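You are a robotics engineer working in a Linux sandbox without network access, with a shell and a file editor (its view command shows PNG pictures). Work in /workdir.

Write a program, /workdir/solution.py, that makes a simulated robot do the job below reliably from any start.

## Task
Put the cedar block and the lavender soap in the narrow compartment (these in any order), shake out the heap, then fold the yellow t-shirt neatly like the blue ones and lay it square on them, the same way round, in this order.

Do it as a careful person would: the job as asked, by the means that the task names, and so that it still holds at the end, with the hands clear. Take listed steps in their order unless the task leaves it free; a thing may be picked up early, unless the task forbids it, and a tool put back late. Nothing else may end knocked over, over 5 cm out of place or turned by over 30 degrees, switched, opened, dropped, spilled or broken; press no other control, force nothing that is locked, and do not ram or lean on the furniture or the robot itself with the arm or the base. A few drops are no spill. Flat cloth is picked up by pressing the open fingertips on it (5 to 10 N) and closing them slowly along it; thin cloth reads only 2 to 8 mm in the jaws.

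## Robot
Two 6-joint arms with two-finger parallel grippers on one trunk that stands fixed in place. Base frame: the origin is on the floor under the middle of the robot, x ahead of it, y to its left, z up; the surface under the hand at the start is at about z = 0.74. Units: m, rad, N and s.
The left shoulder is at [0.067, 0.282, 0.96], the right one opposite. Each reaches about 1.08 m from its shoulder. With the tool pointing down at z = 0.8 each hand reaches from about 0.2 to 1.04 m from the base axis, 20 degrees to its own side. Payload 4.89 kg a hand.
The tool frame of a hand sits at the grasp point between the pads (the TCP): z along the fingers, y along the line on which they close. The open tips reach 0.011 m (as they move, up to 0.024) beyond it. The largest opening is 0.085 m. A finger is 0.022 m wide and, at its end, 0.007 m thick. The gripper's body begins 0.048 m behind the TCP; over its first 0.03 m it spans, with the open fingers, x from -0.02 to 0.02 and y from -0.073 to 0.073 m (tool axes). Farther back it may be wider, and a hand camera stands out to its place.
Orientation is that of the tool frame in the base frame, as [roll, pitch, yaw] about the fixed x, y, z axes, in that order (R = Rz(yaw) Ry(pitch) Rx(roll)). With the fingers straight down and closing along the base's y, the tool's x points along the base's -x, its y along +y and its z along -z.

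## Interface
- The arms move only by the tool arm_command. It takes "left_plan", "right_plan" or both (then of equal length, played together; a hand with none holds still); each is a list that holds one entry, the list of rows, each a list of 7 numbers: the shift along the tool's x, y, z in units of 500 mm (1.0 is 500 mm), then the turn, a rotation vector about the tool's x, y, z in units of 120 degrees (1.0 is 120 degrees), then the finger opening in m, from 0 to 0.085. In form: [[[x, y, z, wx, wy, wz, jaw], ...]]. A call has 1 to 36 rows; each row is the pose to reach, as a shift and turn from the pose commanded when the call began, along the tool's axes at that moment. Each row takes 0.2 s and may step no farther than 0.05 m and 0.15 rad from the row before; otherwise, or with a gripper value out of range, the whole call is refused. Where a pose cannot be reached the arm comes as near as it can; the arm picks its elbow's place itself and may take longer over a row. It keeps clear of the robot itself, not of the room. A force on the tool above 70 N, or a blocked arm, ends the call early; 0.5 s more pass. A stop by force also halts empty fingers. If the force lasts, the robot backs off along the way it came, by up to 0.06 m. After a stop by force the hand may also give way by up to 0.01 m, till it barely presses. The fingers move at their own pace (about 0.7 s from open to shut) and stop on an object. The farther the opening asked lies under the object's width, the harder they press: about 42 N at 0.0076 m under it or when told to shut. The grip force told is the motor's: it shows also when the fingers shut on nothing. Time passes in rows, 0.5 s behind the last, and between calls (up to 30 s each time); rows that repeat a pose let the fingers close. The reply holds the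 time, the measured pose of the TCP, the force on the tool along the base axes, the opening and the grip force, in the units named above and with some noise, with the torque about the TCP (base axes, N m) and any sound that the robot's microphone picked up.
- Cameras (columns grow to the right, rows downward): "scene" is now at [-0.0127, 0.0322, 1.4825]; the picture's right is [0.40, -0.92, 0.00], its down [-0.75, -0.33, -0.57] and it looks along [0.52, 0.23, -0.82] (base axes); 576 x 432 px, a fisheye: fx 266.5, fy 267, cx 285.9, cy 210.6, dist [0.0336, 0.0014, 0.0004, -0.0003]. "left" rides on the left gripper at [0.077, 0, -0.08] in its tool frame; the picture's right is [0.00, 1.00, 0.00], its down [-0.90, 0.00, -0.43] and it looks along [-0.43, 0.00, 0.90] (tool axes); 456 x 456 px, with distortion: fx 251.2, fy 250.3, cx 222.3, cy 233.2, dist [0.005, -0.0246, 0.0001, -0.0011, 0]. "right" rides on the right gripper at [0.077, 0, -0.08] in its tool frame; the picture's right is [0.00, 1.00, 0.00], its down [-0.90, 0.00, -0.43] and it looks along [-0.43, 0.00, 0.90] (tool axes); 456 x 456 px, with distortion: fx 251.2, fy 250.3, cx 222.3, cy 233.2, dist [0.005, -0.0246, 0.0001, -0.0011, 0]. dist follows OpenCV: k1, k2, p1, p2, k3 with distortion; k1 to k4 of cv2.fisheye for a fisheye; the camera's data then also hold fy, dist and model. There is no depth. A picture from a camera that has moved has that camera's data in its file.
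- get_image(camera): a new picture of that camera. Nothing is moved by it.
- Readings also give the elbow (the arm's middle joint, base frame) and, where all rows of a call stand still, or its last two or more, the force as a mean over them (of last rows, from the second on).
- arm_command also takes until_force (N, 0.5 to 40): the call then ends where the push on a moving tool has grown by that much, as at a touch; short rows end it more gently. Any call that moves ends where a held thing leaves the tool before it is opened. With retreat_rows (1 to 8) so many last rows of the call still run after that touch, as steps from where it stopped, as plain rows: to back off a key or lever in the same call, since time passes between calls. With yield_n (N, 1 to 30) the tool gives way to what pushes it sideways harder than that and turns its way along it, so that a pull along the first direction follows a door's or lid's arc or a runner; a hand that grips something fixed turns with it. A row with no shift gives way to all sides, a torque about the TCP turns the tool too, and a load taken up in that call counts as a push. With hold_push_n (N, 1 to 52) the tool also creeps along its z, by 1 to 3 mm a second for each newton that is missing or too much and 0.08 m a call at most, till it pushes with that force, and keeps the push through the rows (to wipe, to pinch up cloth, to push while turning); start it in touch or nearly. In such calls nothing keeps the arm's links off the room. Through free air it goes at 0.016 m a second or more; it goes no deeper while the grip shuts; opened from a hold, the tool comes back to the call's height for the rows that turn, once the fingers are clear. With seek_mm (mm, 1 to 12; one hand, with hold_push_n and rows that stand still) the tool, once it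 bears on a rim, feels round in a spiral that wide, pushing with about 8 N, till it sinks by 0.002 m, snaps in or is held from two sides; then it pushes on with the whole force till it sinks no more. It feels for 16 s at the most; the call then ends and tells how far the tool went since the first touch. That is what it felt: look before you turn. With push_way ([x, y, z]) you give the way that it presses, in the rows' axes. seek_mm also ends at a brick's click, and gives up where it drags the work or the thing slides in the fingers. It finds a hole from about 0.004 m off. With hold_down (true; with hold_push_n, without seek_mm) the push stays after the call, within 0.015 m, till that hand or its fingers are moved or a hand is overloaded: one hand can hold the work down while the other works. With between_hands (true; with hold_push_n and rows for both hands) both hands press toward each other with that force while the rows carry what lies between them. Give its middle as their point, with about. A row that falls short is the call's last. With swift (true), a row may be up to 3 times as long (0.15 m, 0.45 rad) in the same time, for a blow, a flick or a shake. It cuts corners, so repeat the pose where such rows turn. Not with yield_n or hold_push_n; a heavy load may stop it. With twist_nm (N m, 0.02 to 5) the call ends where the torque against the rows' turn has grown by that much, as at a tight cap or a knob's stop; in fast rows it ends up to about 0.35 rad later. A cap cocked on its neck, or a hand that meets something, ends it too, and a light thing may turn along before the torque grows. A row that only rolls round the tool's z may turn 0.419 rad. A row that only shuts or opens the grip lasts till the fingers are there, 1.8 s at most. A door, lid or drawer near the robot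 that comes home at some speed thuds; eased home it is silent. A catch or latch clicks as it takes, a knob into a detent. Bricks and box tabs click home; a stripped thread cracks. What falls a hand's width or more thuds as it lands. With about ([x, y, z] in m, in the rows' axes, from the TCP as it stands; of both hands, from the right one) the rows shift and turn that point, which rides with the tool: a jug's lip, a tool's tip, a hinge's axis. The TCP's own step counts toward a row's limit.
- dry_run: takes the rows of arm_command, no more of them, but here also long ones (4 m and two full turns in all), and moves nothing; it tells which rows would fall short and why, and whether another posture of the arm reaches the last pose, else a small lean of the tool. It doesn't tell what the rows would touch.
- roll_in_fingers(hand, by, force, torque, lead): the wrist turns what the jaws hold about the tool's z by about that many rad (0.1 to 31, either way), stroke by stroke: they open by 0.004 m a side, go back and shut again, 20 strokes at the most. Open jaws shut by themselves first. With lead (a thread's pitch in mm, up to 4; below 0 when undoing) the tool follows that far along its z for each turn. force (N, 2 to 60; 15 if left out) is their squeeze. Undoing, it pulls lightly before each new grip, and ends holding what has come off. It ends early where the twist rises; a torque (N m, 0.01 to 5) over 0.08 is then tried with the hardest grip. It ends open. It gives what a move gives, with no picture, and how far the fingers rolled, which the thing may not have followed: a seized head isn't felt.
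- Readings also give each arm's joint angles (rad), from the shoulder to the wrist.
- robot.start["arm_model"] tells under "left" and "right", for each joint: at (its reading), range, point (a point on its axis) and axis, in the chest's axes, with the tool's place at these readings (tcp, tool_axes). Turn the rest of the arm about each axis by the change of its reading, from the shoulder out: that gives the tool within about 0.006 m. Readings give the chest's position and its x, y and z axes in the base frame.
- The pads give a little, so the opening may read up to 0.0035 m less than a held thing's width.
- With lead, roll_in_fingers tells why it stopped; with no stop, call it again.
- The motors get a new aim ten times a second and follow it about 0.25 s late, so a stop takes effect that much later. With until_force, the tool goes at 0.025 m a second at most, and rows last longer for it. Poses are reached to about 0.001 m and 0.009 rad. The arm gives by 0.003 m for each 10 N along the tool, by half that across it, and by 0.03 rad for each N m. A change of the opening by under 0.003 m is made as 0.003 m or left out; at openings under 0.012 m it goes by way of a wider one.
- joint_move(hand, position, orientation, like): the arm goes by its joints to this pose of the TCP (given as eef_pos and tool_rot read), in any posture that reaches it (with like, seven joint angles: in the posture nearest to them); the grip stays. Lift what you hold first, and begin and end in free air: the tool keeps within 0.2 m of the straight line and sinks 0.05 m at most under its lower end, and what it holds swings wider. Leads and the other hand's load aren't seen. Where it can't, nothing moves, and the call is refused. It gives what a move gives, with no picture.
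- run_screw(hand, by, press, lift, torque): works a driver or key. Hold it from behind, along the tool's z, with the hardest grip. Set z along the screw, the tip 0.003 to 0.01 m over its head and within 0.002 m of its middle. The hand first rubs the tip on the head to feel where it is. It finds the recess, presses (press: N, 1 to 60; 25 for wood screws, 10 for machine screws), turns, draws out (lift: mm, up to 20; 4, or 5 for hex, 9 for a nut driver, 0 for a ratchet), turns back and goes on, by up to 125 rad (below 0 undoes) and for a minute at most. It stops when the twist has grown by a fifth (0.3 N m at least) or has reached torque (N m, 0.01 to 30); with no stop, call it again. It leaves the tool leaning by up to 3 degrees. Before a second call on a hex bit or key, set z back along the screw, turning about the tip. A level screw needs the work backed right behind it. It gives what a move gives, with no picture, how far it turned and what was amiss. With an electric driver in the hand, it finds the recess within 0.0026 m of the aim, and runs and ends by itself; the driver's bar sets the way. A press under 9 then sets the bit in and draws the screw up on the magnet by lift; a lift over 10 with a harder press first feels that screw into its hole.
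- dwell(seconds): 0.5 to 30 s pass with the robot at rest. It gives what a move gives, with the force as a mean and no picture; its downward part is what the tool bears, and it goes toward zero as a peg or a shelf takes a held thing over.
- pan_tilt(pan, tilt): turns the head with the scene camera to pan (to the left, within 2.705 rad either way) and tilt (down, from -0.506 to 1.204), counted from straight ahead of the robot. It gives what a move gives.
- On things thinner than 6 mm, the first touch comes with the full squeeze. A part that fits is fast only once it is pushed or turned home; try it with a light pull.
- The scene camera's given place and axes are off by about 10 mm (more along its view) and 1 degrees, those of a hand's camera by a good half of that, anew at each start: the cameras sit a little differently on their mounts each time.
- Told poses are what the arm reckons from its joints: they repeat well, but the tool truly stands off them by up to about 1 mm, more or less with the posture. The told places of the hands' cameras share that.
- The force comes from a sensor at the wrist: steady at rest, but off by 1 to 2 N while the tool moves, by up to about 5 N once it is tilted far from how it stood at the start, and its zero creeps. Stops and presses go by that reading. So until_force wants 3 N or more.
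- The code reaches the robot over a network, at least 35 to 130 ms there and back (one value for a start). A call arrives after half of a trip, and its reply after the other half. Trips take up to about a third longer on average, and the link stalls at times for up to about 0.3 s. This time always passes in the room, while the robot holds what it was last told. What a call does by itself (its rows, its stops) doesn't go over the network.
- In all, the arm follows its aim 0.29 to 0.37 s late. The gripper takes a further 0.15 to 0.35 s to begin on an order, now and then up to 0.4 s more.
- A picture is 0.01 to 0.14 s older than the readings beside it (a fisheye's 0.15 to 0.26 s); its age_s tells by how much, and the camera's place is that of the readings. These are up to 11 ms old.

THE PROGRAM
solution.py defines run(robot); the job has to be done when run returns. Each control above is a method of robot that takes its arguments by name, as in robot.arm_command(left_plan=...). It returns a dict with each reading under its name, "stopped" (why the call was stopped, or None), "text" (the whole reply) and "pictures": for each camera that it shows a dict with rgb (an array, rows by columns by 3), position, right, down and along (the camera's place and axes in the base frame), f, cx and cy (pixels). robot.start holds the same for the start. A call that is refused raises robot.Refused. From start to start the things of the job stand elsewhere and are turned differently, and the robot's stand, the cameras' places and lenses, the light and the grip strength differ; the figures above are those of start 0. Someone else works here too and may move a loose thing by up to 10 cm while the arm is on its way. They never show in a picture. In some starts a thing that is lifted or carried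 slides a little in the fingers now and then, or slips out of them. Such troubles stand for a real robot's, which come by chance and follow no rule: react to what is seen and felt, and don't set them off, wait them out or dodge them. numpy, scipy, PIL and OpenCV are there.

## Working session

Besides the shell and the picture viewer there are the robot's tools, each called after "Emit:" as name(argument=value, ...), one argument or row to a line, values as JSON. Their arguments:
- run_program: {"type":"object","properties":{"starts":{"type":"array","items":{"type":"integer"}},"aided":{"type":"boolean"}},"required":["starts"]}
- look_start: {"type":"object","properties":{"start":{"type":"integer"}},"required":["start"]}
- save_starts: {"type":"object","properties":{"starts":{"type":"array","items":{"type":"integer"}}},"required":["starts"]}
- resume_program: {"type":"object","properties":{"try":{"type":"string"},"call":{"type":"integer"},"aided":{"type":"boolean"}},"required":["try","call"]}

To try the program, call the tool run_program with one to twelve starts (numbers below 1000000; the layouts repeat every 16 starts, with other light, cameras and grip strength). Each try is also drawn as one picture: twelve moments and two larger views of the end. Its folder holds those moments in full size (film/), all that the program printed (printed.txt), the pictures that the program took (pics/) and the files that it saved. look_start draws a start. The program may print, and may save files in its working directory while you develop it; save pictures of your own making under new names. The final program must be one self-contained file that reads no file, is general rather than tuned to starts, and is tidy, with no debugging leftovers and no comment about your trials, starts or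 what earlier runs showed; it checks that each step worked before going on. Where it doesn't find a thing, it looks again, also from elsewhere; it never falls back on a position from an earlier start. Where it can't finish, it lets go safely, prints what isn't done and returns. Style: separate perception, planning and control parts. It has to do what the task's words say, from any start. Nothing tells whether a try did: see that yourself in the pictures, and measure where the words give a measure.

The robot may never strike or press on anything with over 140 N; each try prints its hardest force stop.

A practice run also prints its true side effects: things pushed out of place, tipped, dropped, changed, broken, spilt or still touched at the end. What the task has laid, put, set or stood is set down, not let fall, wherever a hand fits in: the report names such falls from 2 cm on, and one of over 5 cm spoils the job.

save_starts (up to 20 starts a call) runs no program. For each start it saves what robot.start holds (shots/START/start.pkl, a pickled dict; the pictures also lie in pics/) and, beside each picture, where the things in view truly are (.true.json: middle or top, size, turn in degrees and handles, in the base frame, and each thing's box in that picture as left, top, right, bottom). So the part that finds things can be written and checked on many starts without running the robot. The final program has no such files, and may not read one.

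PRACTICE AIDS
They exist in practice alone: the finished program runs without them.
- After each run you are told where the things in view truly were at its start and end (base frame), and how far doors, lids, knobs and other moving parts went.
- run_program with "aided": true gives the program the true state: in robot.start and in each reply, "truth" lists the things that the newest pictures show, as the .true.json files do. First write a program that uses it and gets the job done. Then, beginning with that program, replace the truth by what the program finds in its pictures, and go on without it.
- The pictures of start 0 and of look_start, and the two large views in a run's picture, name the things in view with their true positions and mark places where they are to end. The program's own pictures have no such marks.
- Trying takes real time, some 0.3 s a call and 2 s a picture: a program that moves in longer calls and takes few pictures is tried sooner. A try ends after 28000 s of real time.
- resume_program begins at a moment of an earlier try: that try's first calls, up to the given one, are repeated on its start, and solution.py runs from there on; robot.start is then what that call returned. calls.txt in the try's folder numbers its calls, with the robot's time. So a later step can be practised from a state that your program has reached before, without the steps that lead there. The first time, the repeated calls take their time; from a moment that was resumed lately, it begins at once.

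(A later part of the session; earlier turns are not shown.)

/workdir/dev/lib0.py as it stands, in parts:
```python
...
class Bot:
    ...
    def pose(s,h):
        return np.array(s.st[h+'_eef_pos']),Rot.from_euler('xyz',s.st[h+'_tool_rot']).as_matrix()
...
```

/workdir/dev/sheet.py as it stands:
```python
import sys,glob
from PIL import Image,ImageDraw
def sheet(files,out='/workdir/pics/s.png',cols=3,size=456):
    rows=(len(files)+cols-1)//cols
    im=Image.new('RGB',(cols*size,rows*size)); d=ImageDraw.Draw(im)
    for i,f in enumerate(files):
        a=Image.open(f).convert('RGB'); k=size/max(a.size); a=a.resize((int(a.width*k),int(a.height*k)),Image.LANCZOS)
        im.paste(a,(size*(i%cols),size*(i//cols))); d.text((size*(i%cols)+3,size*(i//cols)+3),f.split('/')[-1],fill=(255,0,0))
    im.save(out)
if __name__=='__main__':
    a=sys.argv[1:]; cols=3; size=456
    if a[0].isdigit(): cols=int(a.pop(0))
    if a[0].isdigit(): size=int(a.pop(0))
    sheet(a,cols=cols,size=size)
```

Emit:
resume_program(
  try="006_start1",
  call=34,
  aided=true,
)

```text
start 1: the program ran to its end; ended at 174 s after 51 calls; force stops 0; side effects: none; picture: runs/007_start1/film.png
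truly, at the start (base frame, m): cedar block middle [0.611, 0.071, 0.75], turned -70.0 degrees; narrow compartment top [0.366, -0.137, 0.745], turned -136.0 degrees; lavender soap middle [0.49, 0.037, 0.75], turned 25.0 degrees; yellow t-shirt middle [0.725, -0.038, 0.772], its own corners (two of the hem, then the upper outer ends) [[0.666, 0.014, 0.741], [0.723, -0.031, 0.741], [0.69, -0.143, 0.741], [0.74, 0.055, 0.741]], the middle of its top edge [0.768, -0.114, 0.745], 20% lying open; folded blue t-shirt middle [0.479, -0.252, 0.776], turned -136.0 degrees; folded blue t-shirt middle [0.48, -0.262, 0.755], turned -137.0 degrees; wardrobe tray middle [0.459, -0.234, 0.755], turned -136.0 degrees; battery pack middle [0.972, -0.454, 0.807], turned -42.0 degrees
truly, at the end (base frame, m): cedar block middle [0.414, -0.088, 0.755], turned -136.0 degrees; narrow compartment top [0.366, -0.137, 0.745], turned -136.0 degrees; lavender soap middle [0.352, -0.152, 0.755], turned 44.0 degrees; yellow t-shirt middle [0.743, -0.017, 0.749], its own corners (two of the hem, then the upper outer ends) [[0.79, 0.211, 0.744], [0.959, 0.063, 0.742], [0.791, -0.167, 0.741], [0.567, 0.007, 0.764]], the middle of its top edge [0.648, -0.133, 0.741], 62% lying open; folded blue t-shirt middle [0.479, -0.252, 0.776], turned -136.0 degrees; folded blue t-shirt middle [0.48, -0.262, 0.755], turned -137.0 degrees; wardrobe tray middle [0.459, -0.234, 0.755], turned -136.0 degrees
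truly, parts that move: cordless stapler trigger slides from 0 (shut) to 7 (open) mm: -0 at the start, -0 to -0 on the way, -0 at the end
```

```bash
cd /workdir/runs; ls; cat 007*/log.txt | grep -v '^\[\]' | sed -E 's/l:\[[^ ]* +[^ ]+ +([^]]*)\]/l \1/; s/r:\[ ?[^ ]* +[^ ]+ +([^]]*)\]/r \1/' | grep -v shirt | cut -c1-170; head -16 006_start4/calls.txt
```

```text
002_start3
003_start0
004_start0
004_start7
005_start0
005_start1
005_start10
005_start13
005_start4
005_start8
006_start0
006_start1
006_start10
006_start13
006_start4
006_start8
007_start1
===== 0.02 0.03 7
[pre] t=92.5 real=12 l 0.773 F[0.4 0.  0.7] gap 0.0196 0N r 0.771 F[ 0.7 -1.1 -0.2] gap 0.0304 0N None
[touch] t=94.3 real=24 l 0.766 F[-1.5  0.7  8.1] gap 0.0199 1N r 0.766 F[-0.9 -1.7  7. ] gap 0.0304 0N None
[shut] t=100.1 real=79 l 0.766 F[-1.4  0.4  7.2] gap 0.0029 5N r 0.766 F[-0.5 -1.7  8.7] gap 0.0043 6N None
[up] t=101.2 real=90 l 0.803 F[ 0.  -0.1 -0.4] gap 0.0024 4N r 0.802 F[ 0.9 -0.1 -0.1] gap 0.0040 6N None
[open] t=104.2 real=117 l 0.768 F[ 0.1  0.3 -0.4] gap 0.0499 0N r 0.768 F[ 0.  -0.5  0.6] gap 0.0499 0N None
===== 0.045 0.06 7
[pre] t=106.2 real=130 l 0.769 F[-0.4 -0.2 -0.1] gap 0.0451 0N r 0.766 F[-0.1 -0.3  0.3] gap 0.0600 0N None
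[touch] t=108.0 real=145 l 0.764 F[-1.6  0.7  7.8] gap 0.0456 1N r 0.76  F[-2.  -1.6  8.2] gap 0.0607 1N None
[shut] t=111.2 real=177 l 0.767 F[-1.3 -0.8  7.1] gap 0.0043 24N r 0.766 F[ 1.  -0.3  5.9] gap 0.0043 25N None
[up] t=112.2 real=190 l 0.803 F[-0.6 -1.3 -0.5] gap 0.0043 25N r 0.802 F[ 1.4  1.2 -0.2] gap 0.0043 24N None
[open] t=115.2 real=223 l 0.768 F[ 0.3 -0.2  0.2] gap 0.0499 0N r 0.768 F[-0.2 -0.5  0.1] gap 0.0499 0N None
===== 0.03 0.045 14
[pre] t=117.3 real=240 l 0.772 F[0.1 0.1 0.6] gap 0.0295 0N r 0.769 F[ 0.1 -0.5 -0.1] gap 0.0451 0N None
[touch] t=120.0 real=264 l 0.767 F[-2.8  1.1 13.7] gap 0.0304 2N r 0.765 F[-0.3  0.1 13.7] gap 0.0444 4N None
[shut] t=122.8 real=298 l 0.768 F[-0.4  0.8 14. ] gap 0.0043 25N r 0.767 F[ 1.2 -2.2 14.4] gap 0.0065 14N None
[up] t=123.7 real=309 l 0.799 F[-0.1  0.2 -0.2] gap 0.0043 25N r 0.799 F[ 0.7 -0.2 -0.6] gap 0.0060 13N None
[open] t=127.7 real=348 l 0.769 F[ 0.  -0.2  0.1] gap 0.0496 0N r 0.768 F[-0.6 -0.8  0.3] gap 0.0504 0N None
===== 0.03 0.045 3
[pre] t=129.7 real=366 l 0.768 F[ 0.7  0.2 -0.3] gap 0.0295 0N r 0.767 F[ 0.7 -0.3  1. ] gap 0.0456 0N None
[touch] t=131.5 real=381 l 0.766 F[ 0.1 -0.1  4. ] gap 0.0300 1N r 0.766 F[0.4 0.  2.1] gap 0.0456 0N None
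[shut] t=137.3 real=444 l 0.767 F[-0.2 -0.2  2.1] gap 0.0040 4N r 0.768 F[-0.4 -0.9  3.7] gap 0.0056 25N None
[up] t=138.3 real=456 l 0.805 F[-0.2  0.2 -0.6] gap 0.0040 5N r 0.806 F[ 0.2 -1.  -0.7] gap 0.0053 25N None
[open] t=141.4 real=488 l 0.77  F[-0.2 -0.2 -0.3] gap 0.0499 0N r 0.771 F[ 0.7 -0.6  0.5] gap 0.0499 0N None
===== 0.085 0.02 10
[pre] t=143.2 real=503 l 0.76  F[ 0.1  0.6 -0.1] gap 0.0848 0N r 0.772 F[-0.4  0.3  1.3] gap 0.0204 0N None
[touch] t=145.0 real=521 l 0.753 F[-2.1 -0.3 10.1] gap 0.0856 1N r 0.768 F[-0.8 -1.1  9.7] gap 0.0204 0N None
[shut] t=148.4 real=561 l 0.767 F[-6.  -5.2 11.2] gap 0.0067 15N r 0.768 F[2.2 3.8 8.9] gap 0.0053 25N None
[up] t=150.1 real=579 l 0.802 F[-1.4 -2.   0. ] gap 0.0053 24N r 0.803 F[ 2.1  1.3 -0.8] gap 0.0048 25N None
[open] t=154.0 real=617 l 0.768 F[-0.3  0.2 -0.1] gap 0.0496 0N r 0.77  F[ 0.4 -0.6  0. ] gap 0.0496 0N None
===== 0.03 0.045 25
[pre] t=155.9 real=636 l 0.77  F[0.2 0.  0. ] gap 0.0300 0N r 0.767 F[ 0.  -0.2  2.4] gap 0.0456 0N None
[touch] t=158.6 real=663 l 0.766 F[-3.2  1.8 24.5] gap 0.0319 5N r 0.762 F[ 0.4 -2.  20.4] gap 0.0480 5N None
[shut] t=164.4 real=731 l 0.767 F[-0.8 -0.4 24.4] gap 0.0067 9N r 0.768 F[ 3.7 -4.6 25.7] gap 0.0065 15N None
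[up] t=166.0 real=750 l 0.791 F[-0.7  0.2 -0.5] gap 0.0043 25N r 0.795 F[-0.3 -0.2 -0.8] gap 0.0060 14N None
[open] t=170.3 real=796 l 0.768 F[-0.1  0.2  0.3] gap 0.0504 0N r 0.771 F[-0.1 -1.2  0. ] gap 0.0504 0N None
[view] t=173.7 real=809 l 1.122 F[-0.6 -0.3 -0.3] gap 0.0852 0N r 0.994 F[ 1.1 -0.2  0.3] gap 0.0300 0N None
1 1.2 s pan_tilt
2 3.7 s arm_command
3 5.8 s arm_command
4 7.9 s arm_command
5 9.2 s arm_command
6 10.1 s arm_command
7 13.5 s arm_command
8 15.0 s arm_command
9 17.6 s arm_command
10 18.9 s arm_command
11 20.1 s arm_command
12 22.9 s arm_command
13 24.4 s arm_command
14 26.1 s arm_command
15 31.8 s arm_command
16 35.1 s arm_command
```

```bash
cd /workdir/runs; ls 007_start1/pics | grep png | tr '\n' ' '; cd 007_start1/pics; python3 /workdir/dev/sheet.py 4 340 $(ls *_left.png | tail -7 | head -6) $(ls *_right.png | tail -6 | head -5) $(ls *_left.png | tail -1)
```

```text
048_scene.png 056_left.png 057_right.png 066_left.png 067_right.png 075_left.png 076_right.png 085_left.png 086_right.png 094_left.png 095_right.png 104_left.png 105_right.png 110_left.png 
```

View /workdir/pics/s.png

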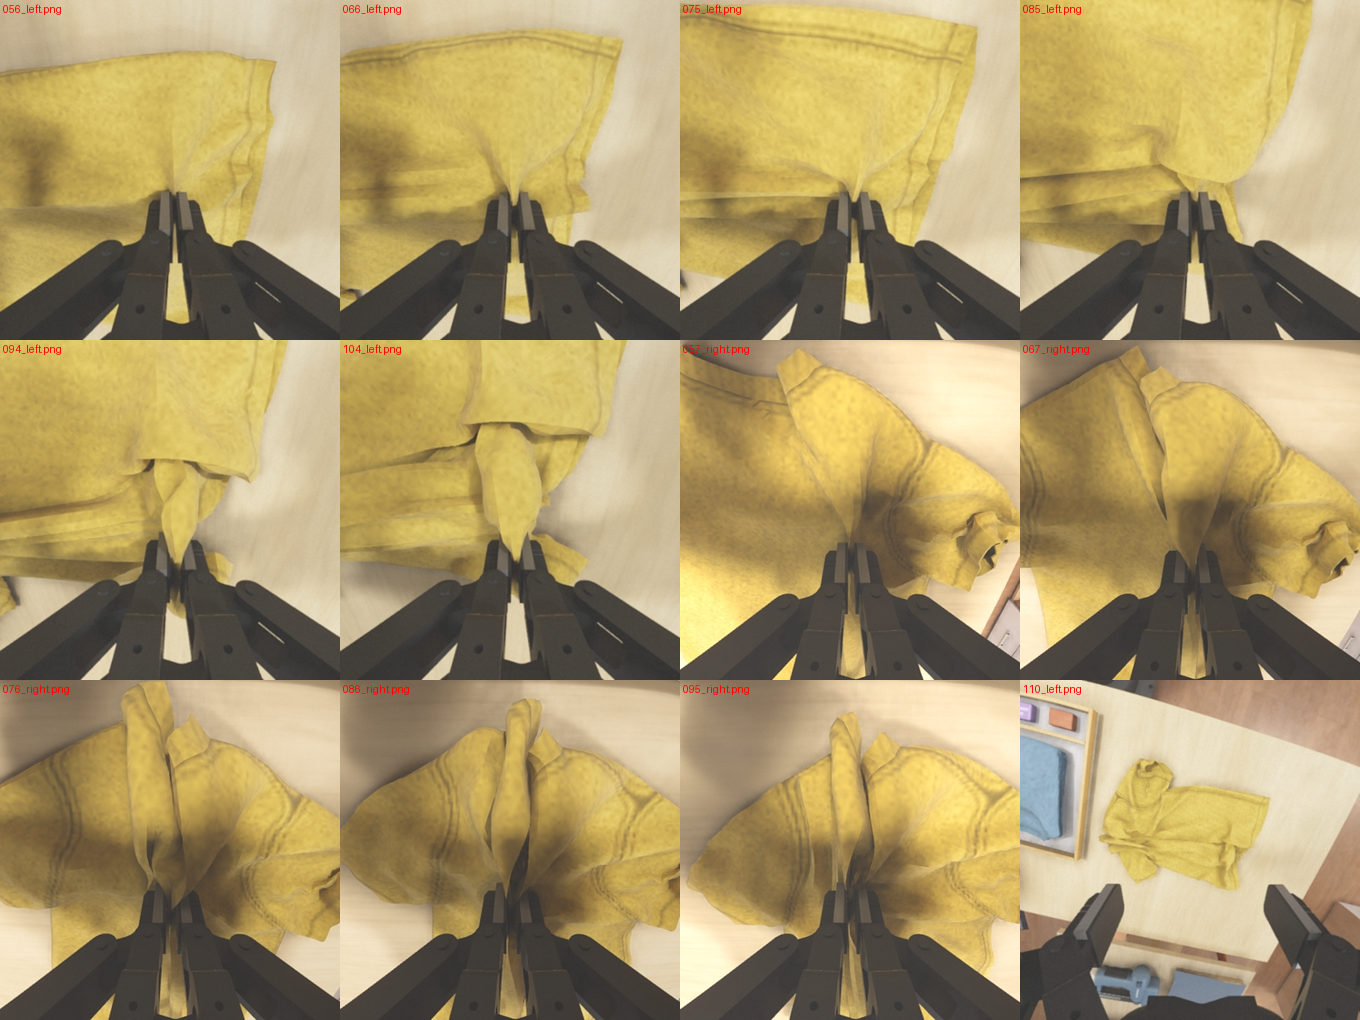

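```bash
cd /workdir/runs; cat > ../dev/lg.sh <<'EOF'
#!/bin/sh
grep -v '^\[\]' "$1" | sed -E 's/ real=[0-9]+//; s/array//g; s/ None$//; s/; the commanded pose.*//; s/  +/ /g' | cut -c1-${2:-175}
EOF
chmod +x ../dev/lg.sh; ../dev/lg.sh 006_start8/log.txt | tail -13 | head -9; for s in 0 1 4 10; do ../dev/lg.sh 006_start$s/log.txt | grep -E 'shut|shake' | tail -2; done; ls 006_start4/film; head -11 006_start4/calls.txt | tr '\n' ';'; ../dev/lg.sh 006_start4/log.txt | head -3;  python3 ../dev/sheet.py 3 456 006_start4/film/0[0-2]*
```

```text
[above] t=55.8 l:[0.951 0.3 0.902] F[ 0.4 -0.2 -0.1] gap 0.0301 0N r:[0.695 0.324 0.901] F[-0.4 -1.1 0.5] gap 0.0297 0N
[pre] t=57.4 l:[0.953 0.3 0.771] F[ 0.3 -0.1 -0.3] gap 0.0304 0N r:[0.697 0.324 0.775] F[-0.1 -0.6 1.2] gap 0.0297 0N
[touch] t=59.2 l:[0.953 0.3 0.767] F[-0.5 1.1 6.3] gap 0.0304 0N r:[0.697 0.326 0.77 ] F[-0.3 -1.3 3.3] gap 0.0301 1N
[shut] t=65.0 l:[0.954 0.3 0.767] F[0.6 0.3 8. ] gap 0.0018 6N r:[0.699 0.327 0.77 ] F[-0.8 -1.1 5.9] gap 0.0038 25N
[lift] t=68.5 l:[0.888 0.435 1.155] F[-0.3 -0.7 -0.5] gap 0.0018 5N r:[0.656 0.234 1.231] F[ 0. -0.7 0.2] gap 0.0035 25N
 shirt [([-0.572, -0.139, 1.08 ]), ([-0.538, -0.175, 0.85 ]), ([-0.324, -0.126, 0.755]), ([-0.25 , -0.125, 1.213]), ([-0.212, -0.106, 0.969])] open 0.18 top 1.219
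lay from [-0.55 0.18]
STOP stopped in row 8 (left hand): the held thing left the tool
[laid] t=71.4 l:[1.083 0.207 1.126] F[-2.5 -2.8 -1.6] gap 0.0000 0N r:[0.852 0.006 1.201] F[-0.5 -0.7 0.4] gap 0.0035 25N stopped in row 8 (left hand): the held thing left the
[shut] t=57.6 l:[0.837 0.218 0.767] F[ 0.4 -0.5 7.4] gap 0.0021 42N r:[0.604 0.193 0.771] F[0.4 0.1 7.3] gap 0.0035 42N
[shake] t=64.0 l:[0.772 0.297 1.158] F[-2.6 -3.7 0.8] gap 0.0021 41N r:[0.567 0.07 1.235] F[ 1.9 4.7 -0.5] gap 0.0032 42N
[shut] t=63.5 l:[0.815 0.144 0.766] F[-0.9 0.5 8. ] gap 0.0032 5N r:[0.592 0.11 0.769] F[ 1.4 -1.3 7.4] gap 0.0048 6N
[shake] t=71.2 l:[0.771 0.234 1.16 ] F[ 0. -0.5 0. ] gap 0.0032 6N r:[0.572 0.042 1.311] F[ 0.2 -0.4 -0.6] gap 0.0024 25N
[shut] t=61.5 l:[1.019 0.223 0.768] F[-1.5 0.4 6.5] gap 0.0045 6N r:[0.745 0.221 0.768] F[ 1.1 -0.7 6.6] gap 0.0045 22N
[shake] t=67.3 l:[0.931 0.354 1.159] F[-1.5 0.1 0.4] gap 0.0039 5N r:[0.74 0.156 1.309] F[-0.5 1.2 -1.4] gap 0.0039 23N
[shut] t=60.4 l:[0.882 0.226 0.768] F[ 1.1 -0.1 7.3] gap 0.0020 26N r:[0.605 0.218 0.766] F[0.1 0.4 8.3] gap 0.0028 26N
[shake] t=67.2 l:[0.792 0.347 1.16 ] F[-0.1 -0.9 0.5] gap 0.0020 26N r:[0.626 0.181 1.371] F[ 1.3 -0.9 -0.3] gap 0.0028 26N
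00_0s.png
01_6s.png
02_19s.png
03_24s.png
04_39s.png
05_48s.png
06_54s.png
07_61s.png
08_67s.png
09_75s.png
10_82s.png
11_82s.png
1 1.2 s pan_tilt;2 3.7 s arm_command;3 5.8 s arm_command;4 7.9 s arm_command;5 9.2 s arm_command;6 10.1 s arm_command;7 13.5 s arm_command;8 15.0 s arm_command;9 17.6 s arm_command;10 18.9 s arm_command;11 20.1 s arm_command;[grip] t=5.8 l:[0.656 0.115 0.765] F[-0.1 -0.2 -0.2] gap 0.0519 17N r:[ 0.538 -0.157 1.023] F[-0.1 0.1 0. ] gap 0.0852 0N
[grip] t=15.0 l:[0.78 0.162 0.766] F[-0.4 0.4 0.4] gap 0.0501 18N r:[ 0.538 -0.157 1.023] F[0. 0.2 0. ] gap 0.0852 0N
[above] t=22.9 l:[0.93 0.19 0.902] F[-0.4 -0.4 0.8] gap 0.0303 0N r:[ 0.858 -0.007 0.903] F[ 0. 0.1 -0.4] gap 0.0357 0N
```

View /workdir/pics/s.png

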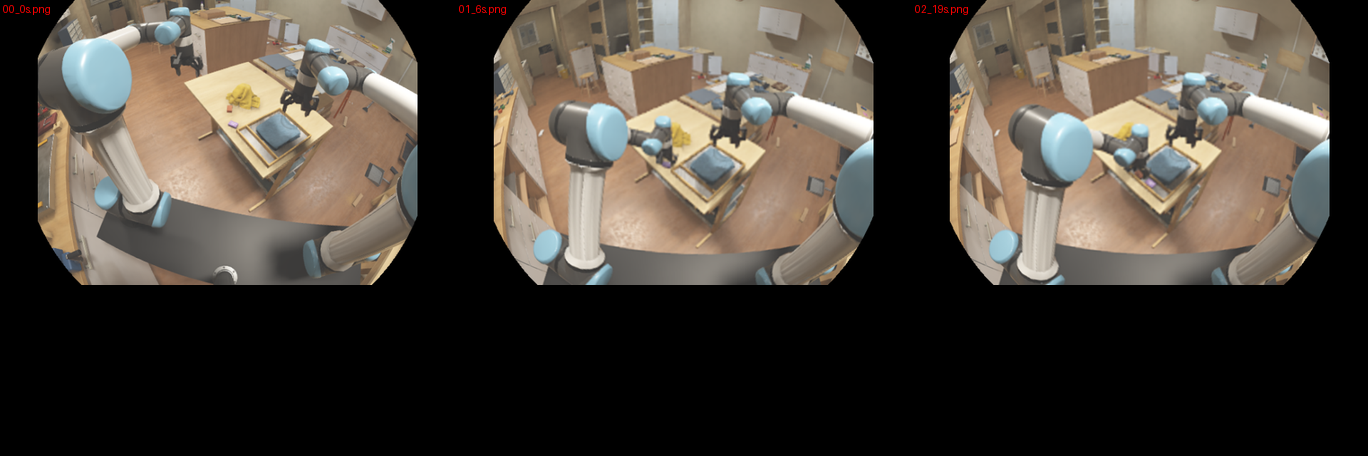

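```bash
cd /workdir; ls; ls dev runs; cat dev/lib0.py
```

```text
dev
pics
runs
shots
solution.py
start0
dev:
crop.py
e1.py
e2.py
e3.py
e4.py
e5.py
geo.py
lg.sh
lib0.py
mock.py
sheet.py
stA.py
stB.py
stC.py
t1.py
t2.py
t3.py
tv.py

runs:
002_start3
003_start0
004_start0
004_start7
005_start0
005_start1
005_start10
005_start13
005_start4
005_start8
006_start0
006_start1
006_start10
006_start13
006_start4
006_start8
007_start1
import time
import numpy as np, cv2
from scipy.spatial.transform import Rotation as Rot, Slerp
np.set_printoptions(precision=3, suppress=True, linewidth=160)
HANDS=('left','right')
say=print
def print(*a,**k):
    with open('log.txt','a') as f: say(*a,file=f)
def which(robot):
    x=round(things(robot.start)['wardrobe tray']['centre'][0],3),round(things(robot.start)['wardrobe tray']['centre'][1],3)
    return [(0.493,-0.192),(0.459,-0.234),(0.453,-0.233),(0.563,-0.12),(0.636,-0.125),(0.523,-0.163),(0.577,-0.055),(0.569,-0.212),(0.55,-0.017),(0.564,-0.043),(0.488,-0.127),(0.535,-0.153),(0.588,-0.123),(0.629,-0.127),(0.497,-0.123),(0.493,-0.112)].index(x)
BASE={'left':np.array([0.06,0.42,0.96]),'right':np.array([0.06,-0.42,0.96])}
def unit(v):
    v=np.asarray(v,float); return v/np.linalg.norm(v)
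def tool(yaw=0.0,tilt=0.0):
    """fingers down; the camera lies behind, against the heading yaw; tilt swings the fingertips toward the heading"""
    return (Rot.from_euler('z',yaw)*Rot.from_euler('y',-tilt)).as_matrix()@np.diag([-1.,1,-1])
def frame(z,x):
    z=unit(z); x=unit(np.asarray(x,float)-np.dot(x,z)*z); return np.stack([x,np.cross(z,x),z],1)
class Bot:
    def __init__(s,robot):
        s.r=robot; s.st=dict(robot.start); s.jaw={h:min(0.085,s.st[h+'_finger_gap']) for h in HANDS}
        for h in HANDS:
            if s.st[h+'_finger_force']>5: s.jaw[h]=0.0
        s.t0=time.time()
    def note(s,rep):
        s.st.update(rep); return rep
    def pose(s,h):
        return np.array(s.st[h+'_eef_pos']),Rot.from_euler('xyz',s.st[h+'_tool_rot']).as_matrix()
    def show(s,tag=''):
        print(f"[{tag}] t={s.st['clock']:.1f} real={time.time()-s.t0:.0f}",*[f"{h[0]}:{np.array(s.st[h+'_eef_pos'])} F{np.array(s.st[h+'_wrist_force'])} gap {s.st[h+'_finger_gap']:.4f} {s.st[h+'_finger_force']:.0f}N" for h in HANDS],s.st.get('stopped'),flush=True)
    def rows(s,h,track):
        p0,R0=s.pose(h)
        return [[*map(float,R0.T@(p-p0)/0.5),*map(float,Rot.from_matrix(R0.T@R).as_rotvec()/np.radians(120)),float(j)] for p,R,j in track]
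    def play(s,tracks,**o):
        n=max(len(t) for t in tracks.values())
        tracks={h:t+[t[-1]]*(n-len(t)) for h,t in tracks.items()}
        for i in range(0,n,36):
            rep=s.note(s.r.arm_command(**{h+'_plan':[s.rows(h,t[i:i+36])] for h,t in tracks.items()},**o))
            for h,t in tracks.items(): s.jaw[h]=t[i:i+36][-1][2]
            if rep['stopped']: print('STOP',rep['stopped']); break
        return rep
    def path(s,legs,step=0.045,turn=0.135):
        """legs: list of {hand:(p,R,jaw)} with optional 'step'/'n'"""
        hs=[h for h in HANDS if any(h in l for l in legs)]
        cur={h:(*s.pose(h),s.jaw[h]) for h in hs}; tr={h:[] for h in hs}
        for l in legs:
            nxt={}
            for h in hs:
                g=tuple(l.get(h,()))+(None,)*3
                nxt[h]=tuple(cur[h][k] if g[k] is None else (np.array(g[k],float) if k<2 else g[k]) for k in range(3))
            rv={h:Rot.from_matrix(cur[h][1].T@nxt[h][1]).as_rotvec() for h in hs}
            n=max([l.get('n',1)]+[int(np.ceil(max(np.linalg.norm(nxt[h][0]-cur[h][0])/l.get('step',step),np.linalg.norm(rv[h])/turn)-1e-6)) for h in hs])
            for i in range(1,n+1):
                f=i/n
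                for h in hs:
                    a,b=cur[h],nxt[h]
                    tr[h].append((a[0]+f*(b[0]-a[0]),a[1]@Rot.from_rotvec(f*rv[h]).as_matrix(),a[2]+f*(b[2]-a[2])))
            cur=nxt
        return tr
    def go(s,*legs,step=0.045,turn=0.13,**o):
        tr=s.path(legs,step,turn)
        tr={h:[(p,lean(h,p,R,0.811),j) for p,R,j in t] for h,t in tr.items()}
        out={h:[] for h in tr}; cur={h:(*s.pose(h),s.jaw[h]) for h in tr}; lim=0.145*(3 if o.get('swift') else 1)
        for i in range(len(next(iter(tr.values())))):
            rv={h:Rot.from_matrix(cur[h][1].T@tr[h][i][1]).as_rotvec() for h in tr}
            n=max(1,int(np.ceil(max(np.linalg.norm(v) for v in rv.values())/lim)))
            for h in tr:
                a,c=cur[h],tr[h][i]
                out[h]+=[(a[0]+(c[0]-a[0])*k/n,a[1]@Rot.from_rotvec(rv[h]*k/n).as_matrix(),c[2]) for k in range(1,n+1)]
                cur[h]=c
        return s.play(out,**o)
    def pic(s,cam):
        rep=s.note(s.r.get_image(camera=cam)); return rep['pictures'][cam]
    def head(s,pan,tilt): return s.note(s.r.pan_tilt(pan=pan,tilt=tilt))
def things(rep):
    T={}
    for th in rep.get('truth',[]): T.setdefault(th['name'],th)
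    return T
def posture(h,p,R):
    """stretch of the arm (shoulder to first wrist joint) and the last joint's angle"""
    z=R[:,2]; w=np.asarray(p)-0.242*z-BASE[h]; side=1 if h=='left' else -1
    psi=np.arctan2(w[1],w[0])+side*np.arcsin(min(1,0.134/np.hypot(w[0],w[1])))
    n=np.array([-np.sin(psi),np.cos(psi),0]); e=unit(np.cross(z,n))
    w1=w-0.1*e+side*0.134*n
    return np.linalg.norm(w1), np.arctan2(R[:,1]@e,-R[:,0]@e), psi
def lean(h,p,R,limit=0.80,most=1.2):
    d=unit(np.r_[(np.asarray(p)-BASE[h])[:2],0]); ax=np.cross(d,[0,0,1.]); best=None
    for t in np.arange(0,most,0.005):
        Q=Rot.from_rotvec(ax*t).as_matrix()@R; s=posture(h,p,Q)[0]
        if s<=limit: return Q
        if best is None or s<best[0]: best=(s,Q)
    return best[1]
def radial(h,p): return np.arctan2(p[1]-BASE[h][1],p[0]-BASE[h][0])
def pinch_tool(h,p,yaw,limit=0.80):
    for t in np.arange(0,0.7,0.02):
        if posture(h,p,tool(yaw,t))[0]<=limit: break
    return tool(yaw,t)
def tip(R,gap):
    return 0.024*(1-(gap/0.085)**2)+0.011*(gap/0.085)**2
class Frame:
    def __init__(s,T):
        tr=T['wardrobe tray']; a=np.radians(tr['yaw']); s.a=a
        s.o=np.array(tr['centre'][:2]); s.ex=np.array([np.cos(a),np.sin(a)]); s.ey=np.array([-np.sin(a),np.cos(a)])
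    def __call__(s,x,y,z): return np.r_[s.o+x*s.ex+y*s.ey,z]
    def inv(s,p): return np.array([(p[:2]-s.o)@s.ex,(p[:2]-s.o)@s.ey])
def tcp_for(q,R,gap,above=0.0):
    """TCP that puts the lower edge of the fingertips on the point q of the table"""
    x=R[:,0] if R[2,0]<0 else -R[:,0]
    p=np.array([q[0],q[1],0.74+above])-R[:,2]*tip(R,gap)
    p[2]-=0.011*x[2]; p[:2]-=0.011*x[:2]*min(1,abs(x[2])/0.2)*0.6
    return p
def extra(rep): return [l for l in rep['text'].split('\n') if not l.startswith(('left_','right_','chest','head','clock')) and 'allow a turn' not in l]
def pinch(b,G,push=7,above=0.009,hover=0.06):
    """G: {hand:(q,R,opening)}"""
    b.go({h:(tcp_for(q,R,op,hover),R,op) for h,(q,R,op) in G.items()},{h:(tcp_for(q,R,op,above),R,op) for h,(q,R,op) in G.items()}); b.show('pre')
    rep=b.go({**{h:() for h in G},'n':5},hold_push_n=push); b.show('touch'); print(extra(rep))
    rep=b.go({h:(None,None,0.0) for h in G},hold_push_n=push); b.show('shut'); print(extra(rep))
def tell(b,F):
    y=things(b.st).get('yellow t-shirt')
    if y: print('   shirt',[np.r_[F.inv(np.array(p)),p[2]] for p in y['own_corners']+[y['neck']]],'open',y['lies_open'],'top',y['top_z'])
def wrap(a): return (a+np.pi)%(2*np.pi)-np.pi
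def view_pose(h,q,height=0.42):
    """tool pose whose camera looks at the table point q from as nearly above as the arm allows"""
    yaw=radial(h,q); d=np.array([np.cos(yaw),np.sin(yaw),0])
    for back in np.arange(0.0,0.6,0.01):
        cam=np.array([q[0],q[1],0.74+height])-d*back
        tilt=np.arctan2(back,height)-0.445+0.17
        R=tool(yaw,tilt); p=cam-R@[0.077,0,-0.08]
        if posture(h,p,R)[0]<0.80: break
    return p,R
def lean_track(tr,limit=0.80):
    return {h:[(p,lean(h,p,R,limit),j) for p,R,j in t] for h,t in tr.items()}
def farthest(h,a,b,R,limit=0.805):
    """the point nearest to b on the line from a that the hand reaches"""
    for f in np.arange(1,0,-0.01):
        p=a+f*(b-a)
        if posture(h,p,lean(h,p,R,limit,0.95))[0]<=limit: break
    return p
PARK={'left':([0.45,0.5,1.0],tool(0)),'right':([0.45,-0.5,1.0],tool(0))}
```

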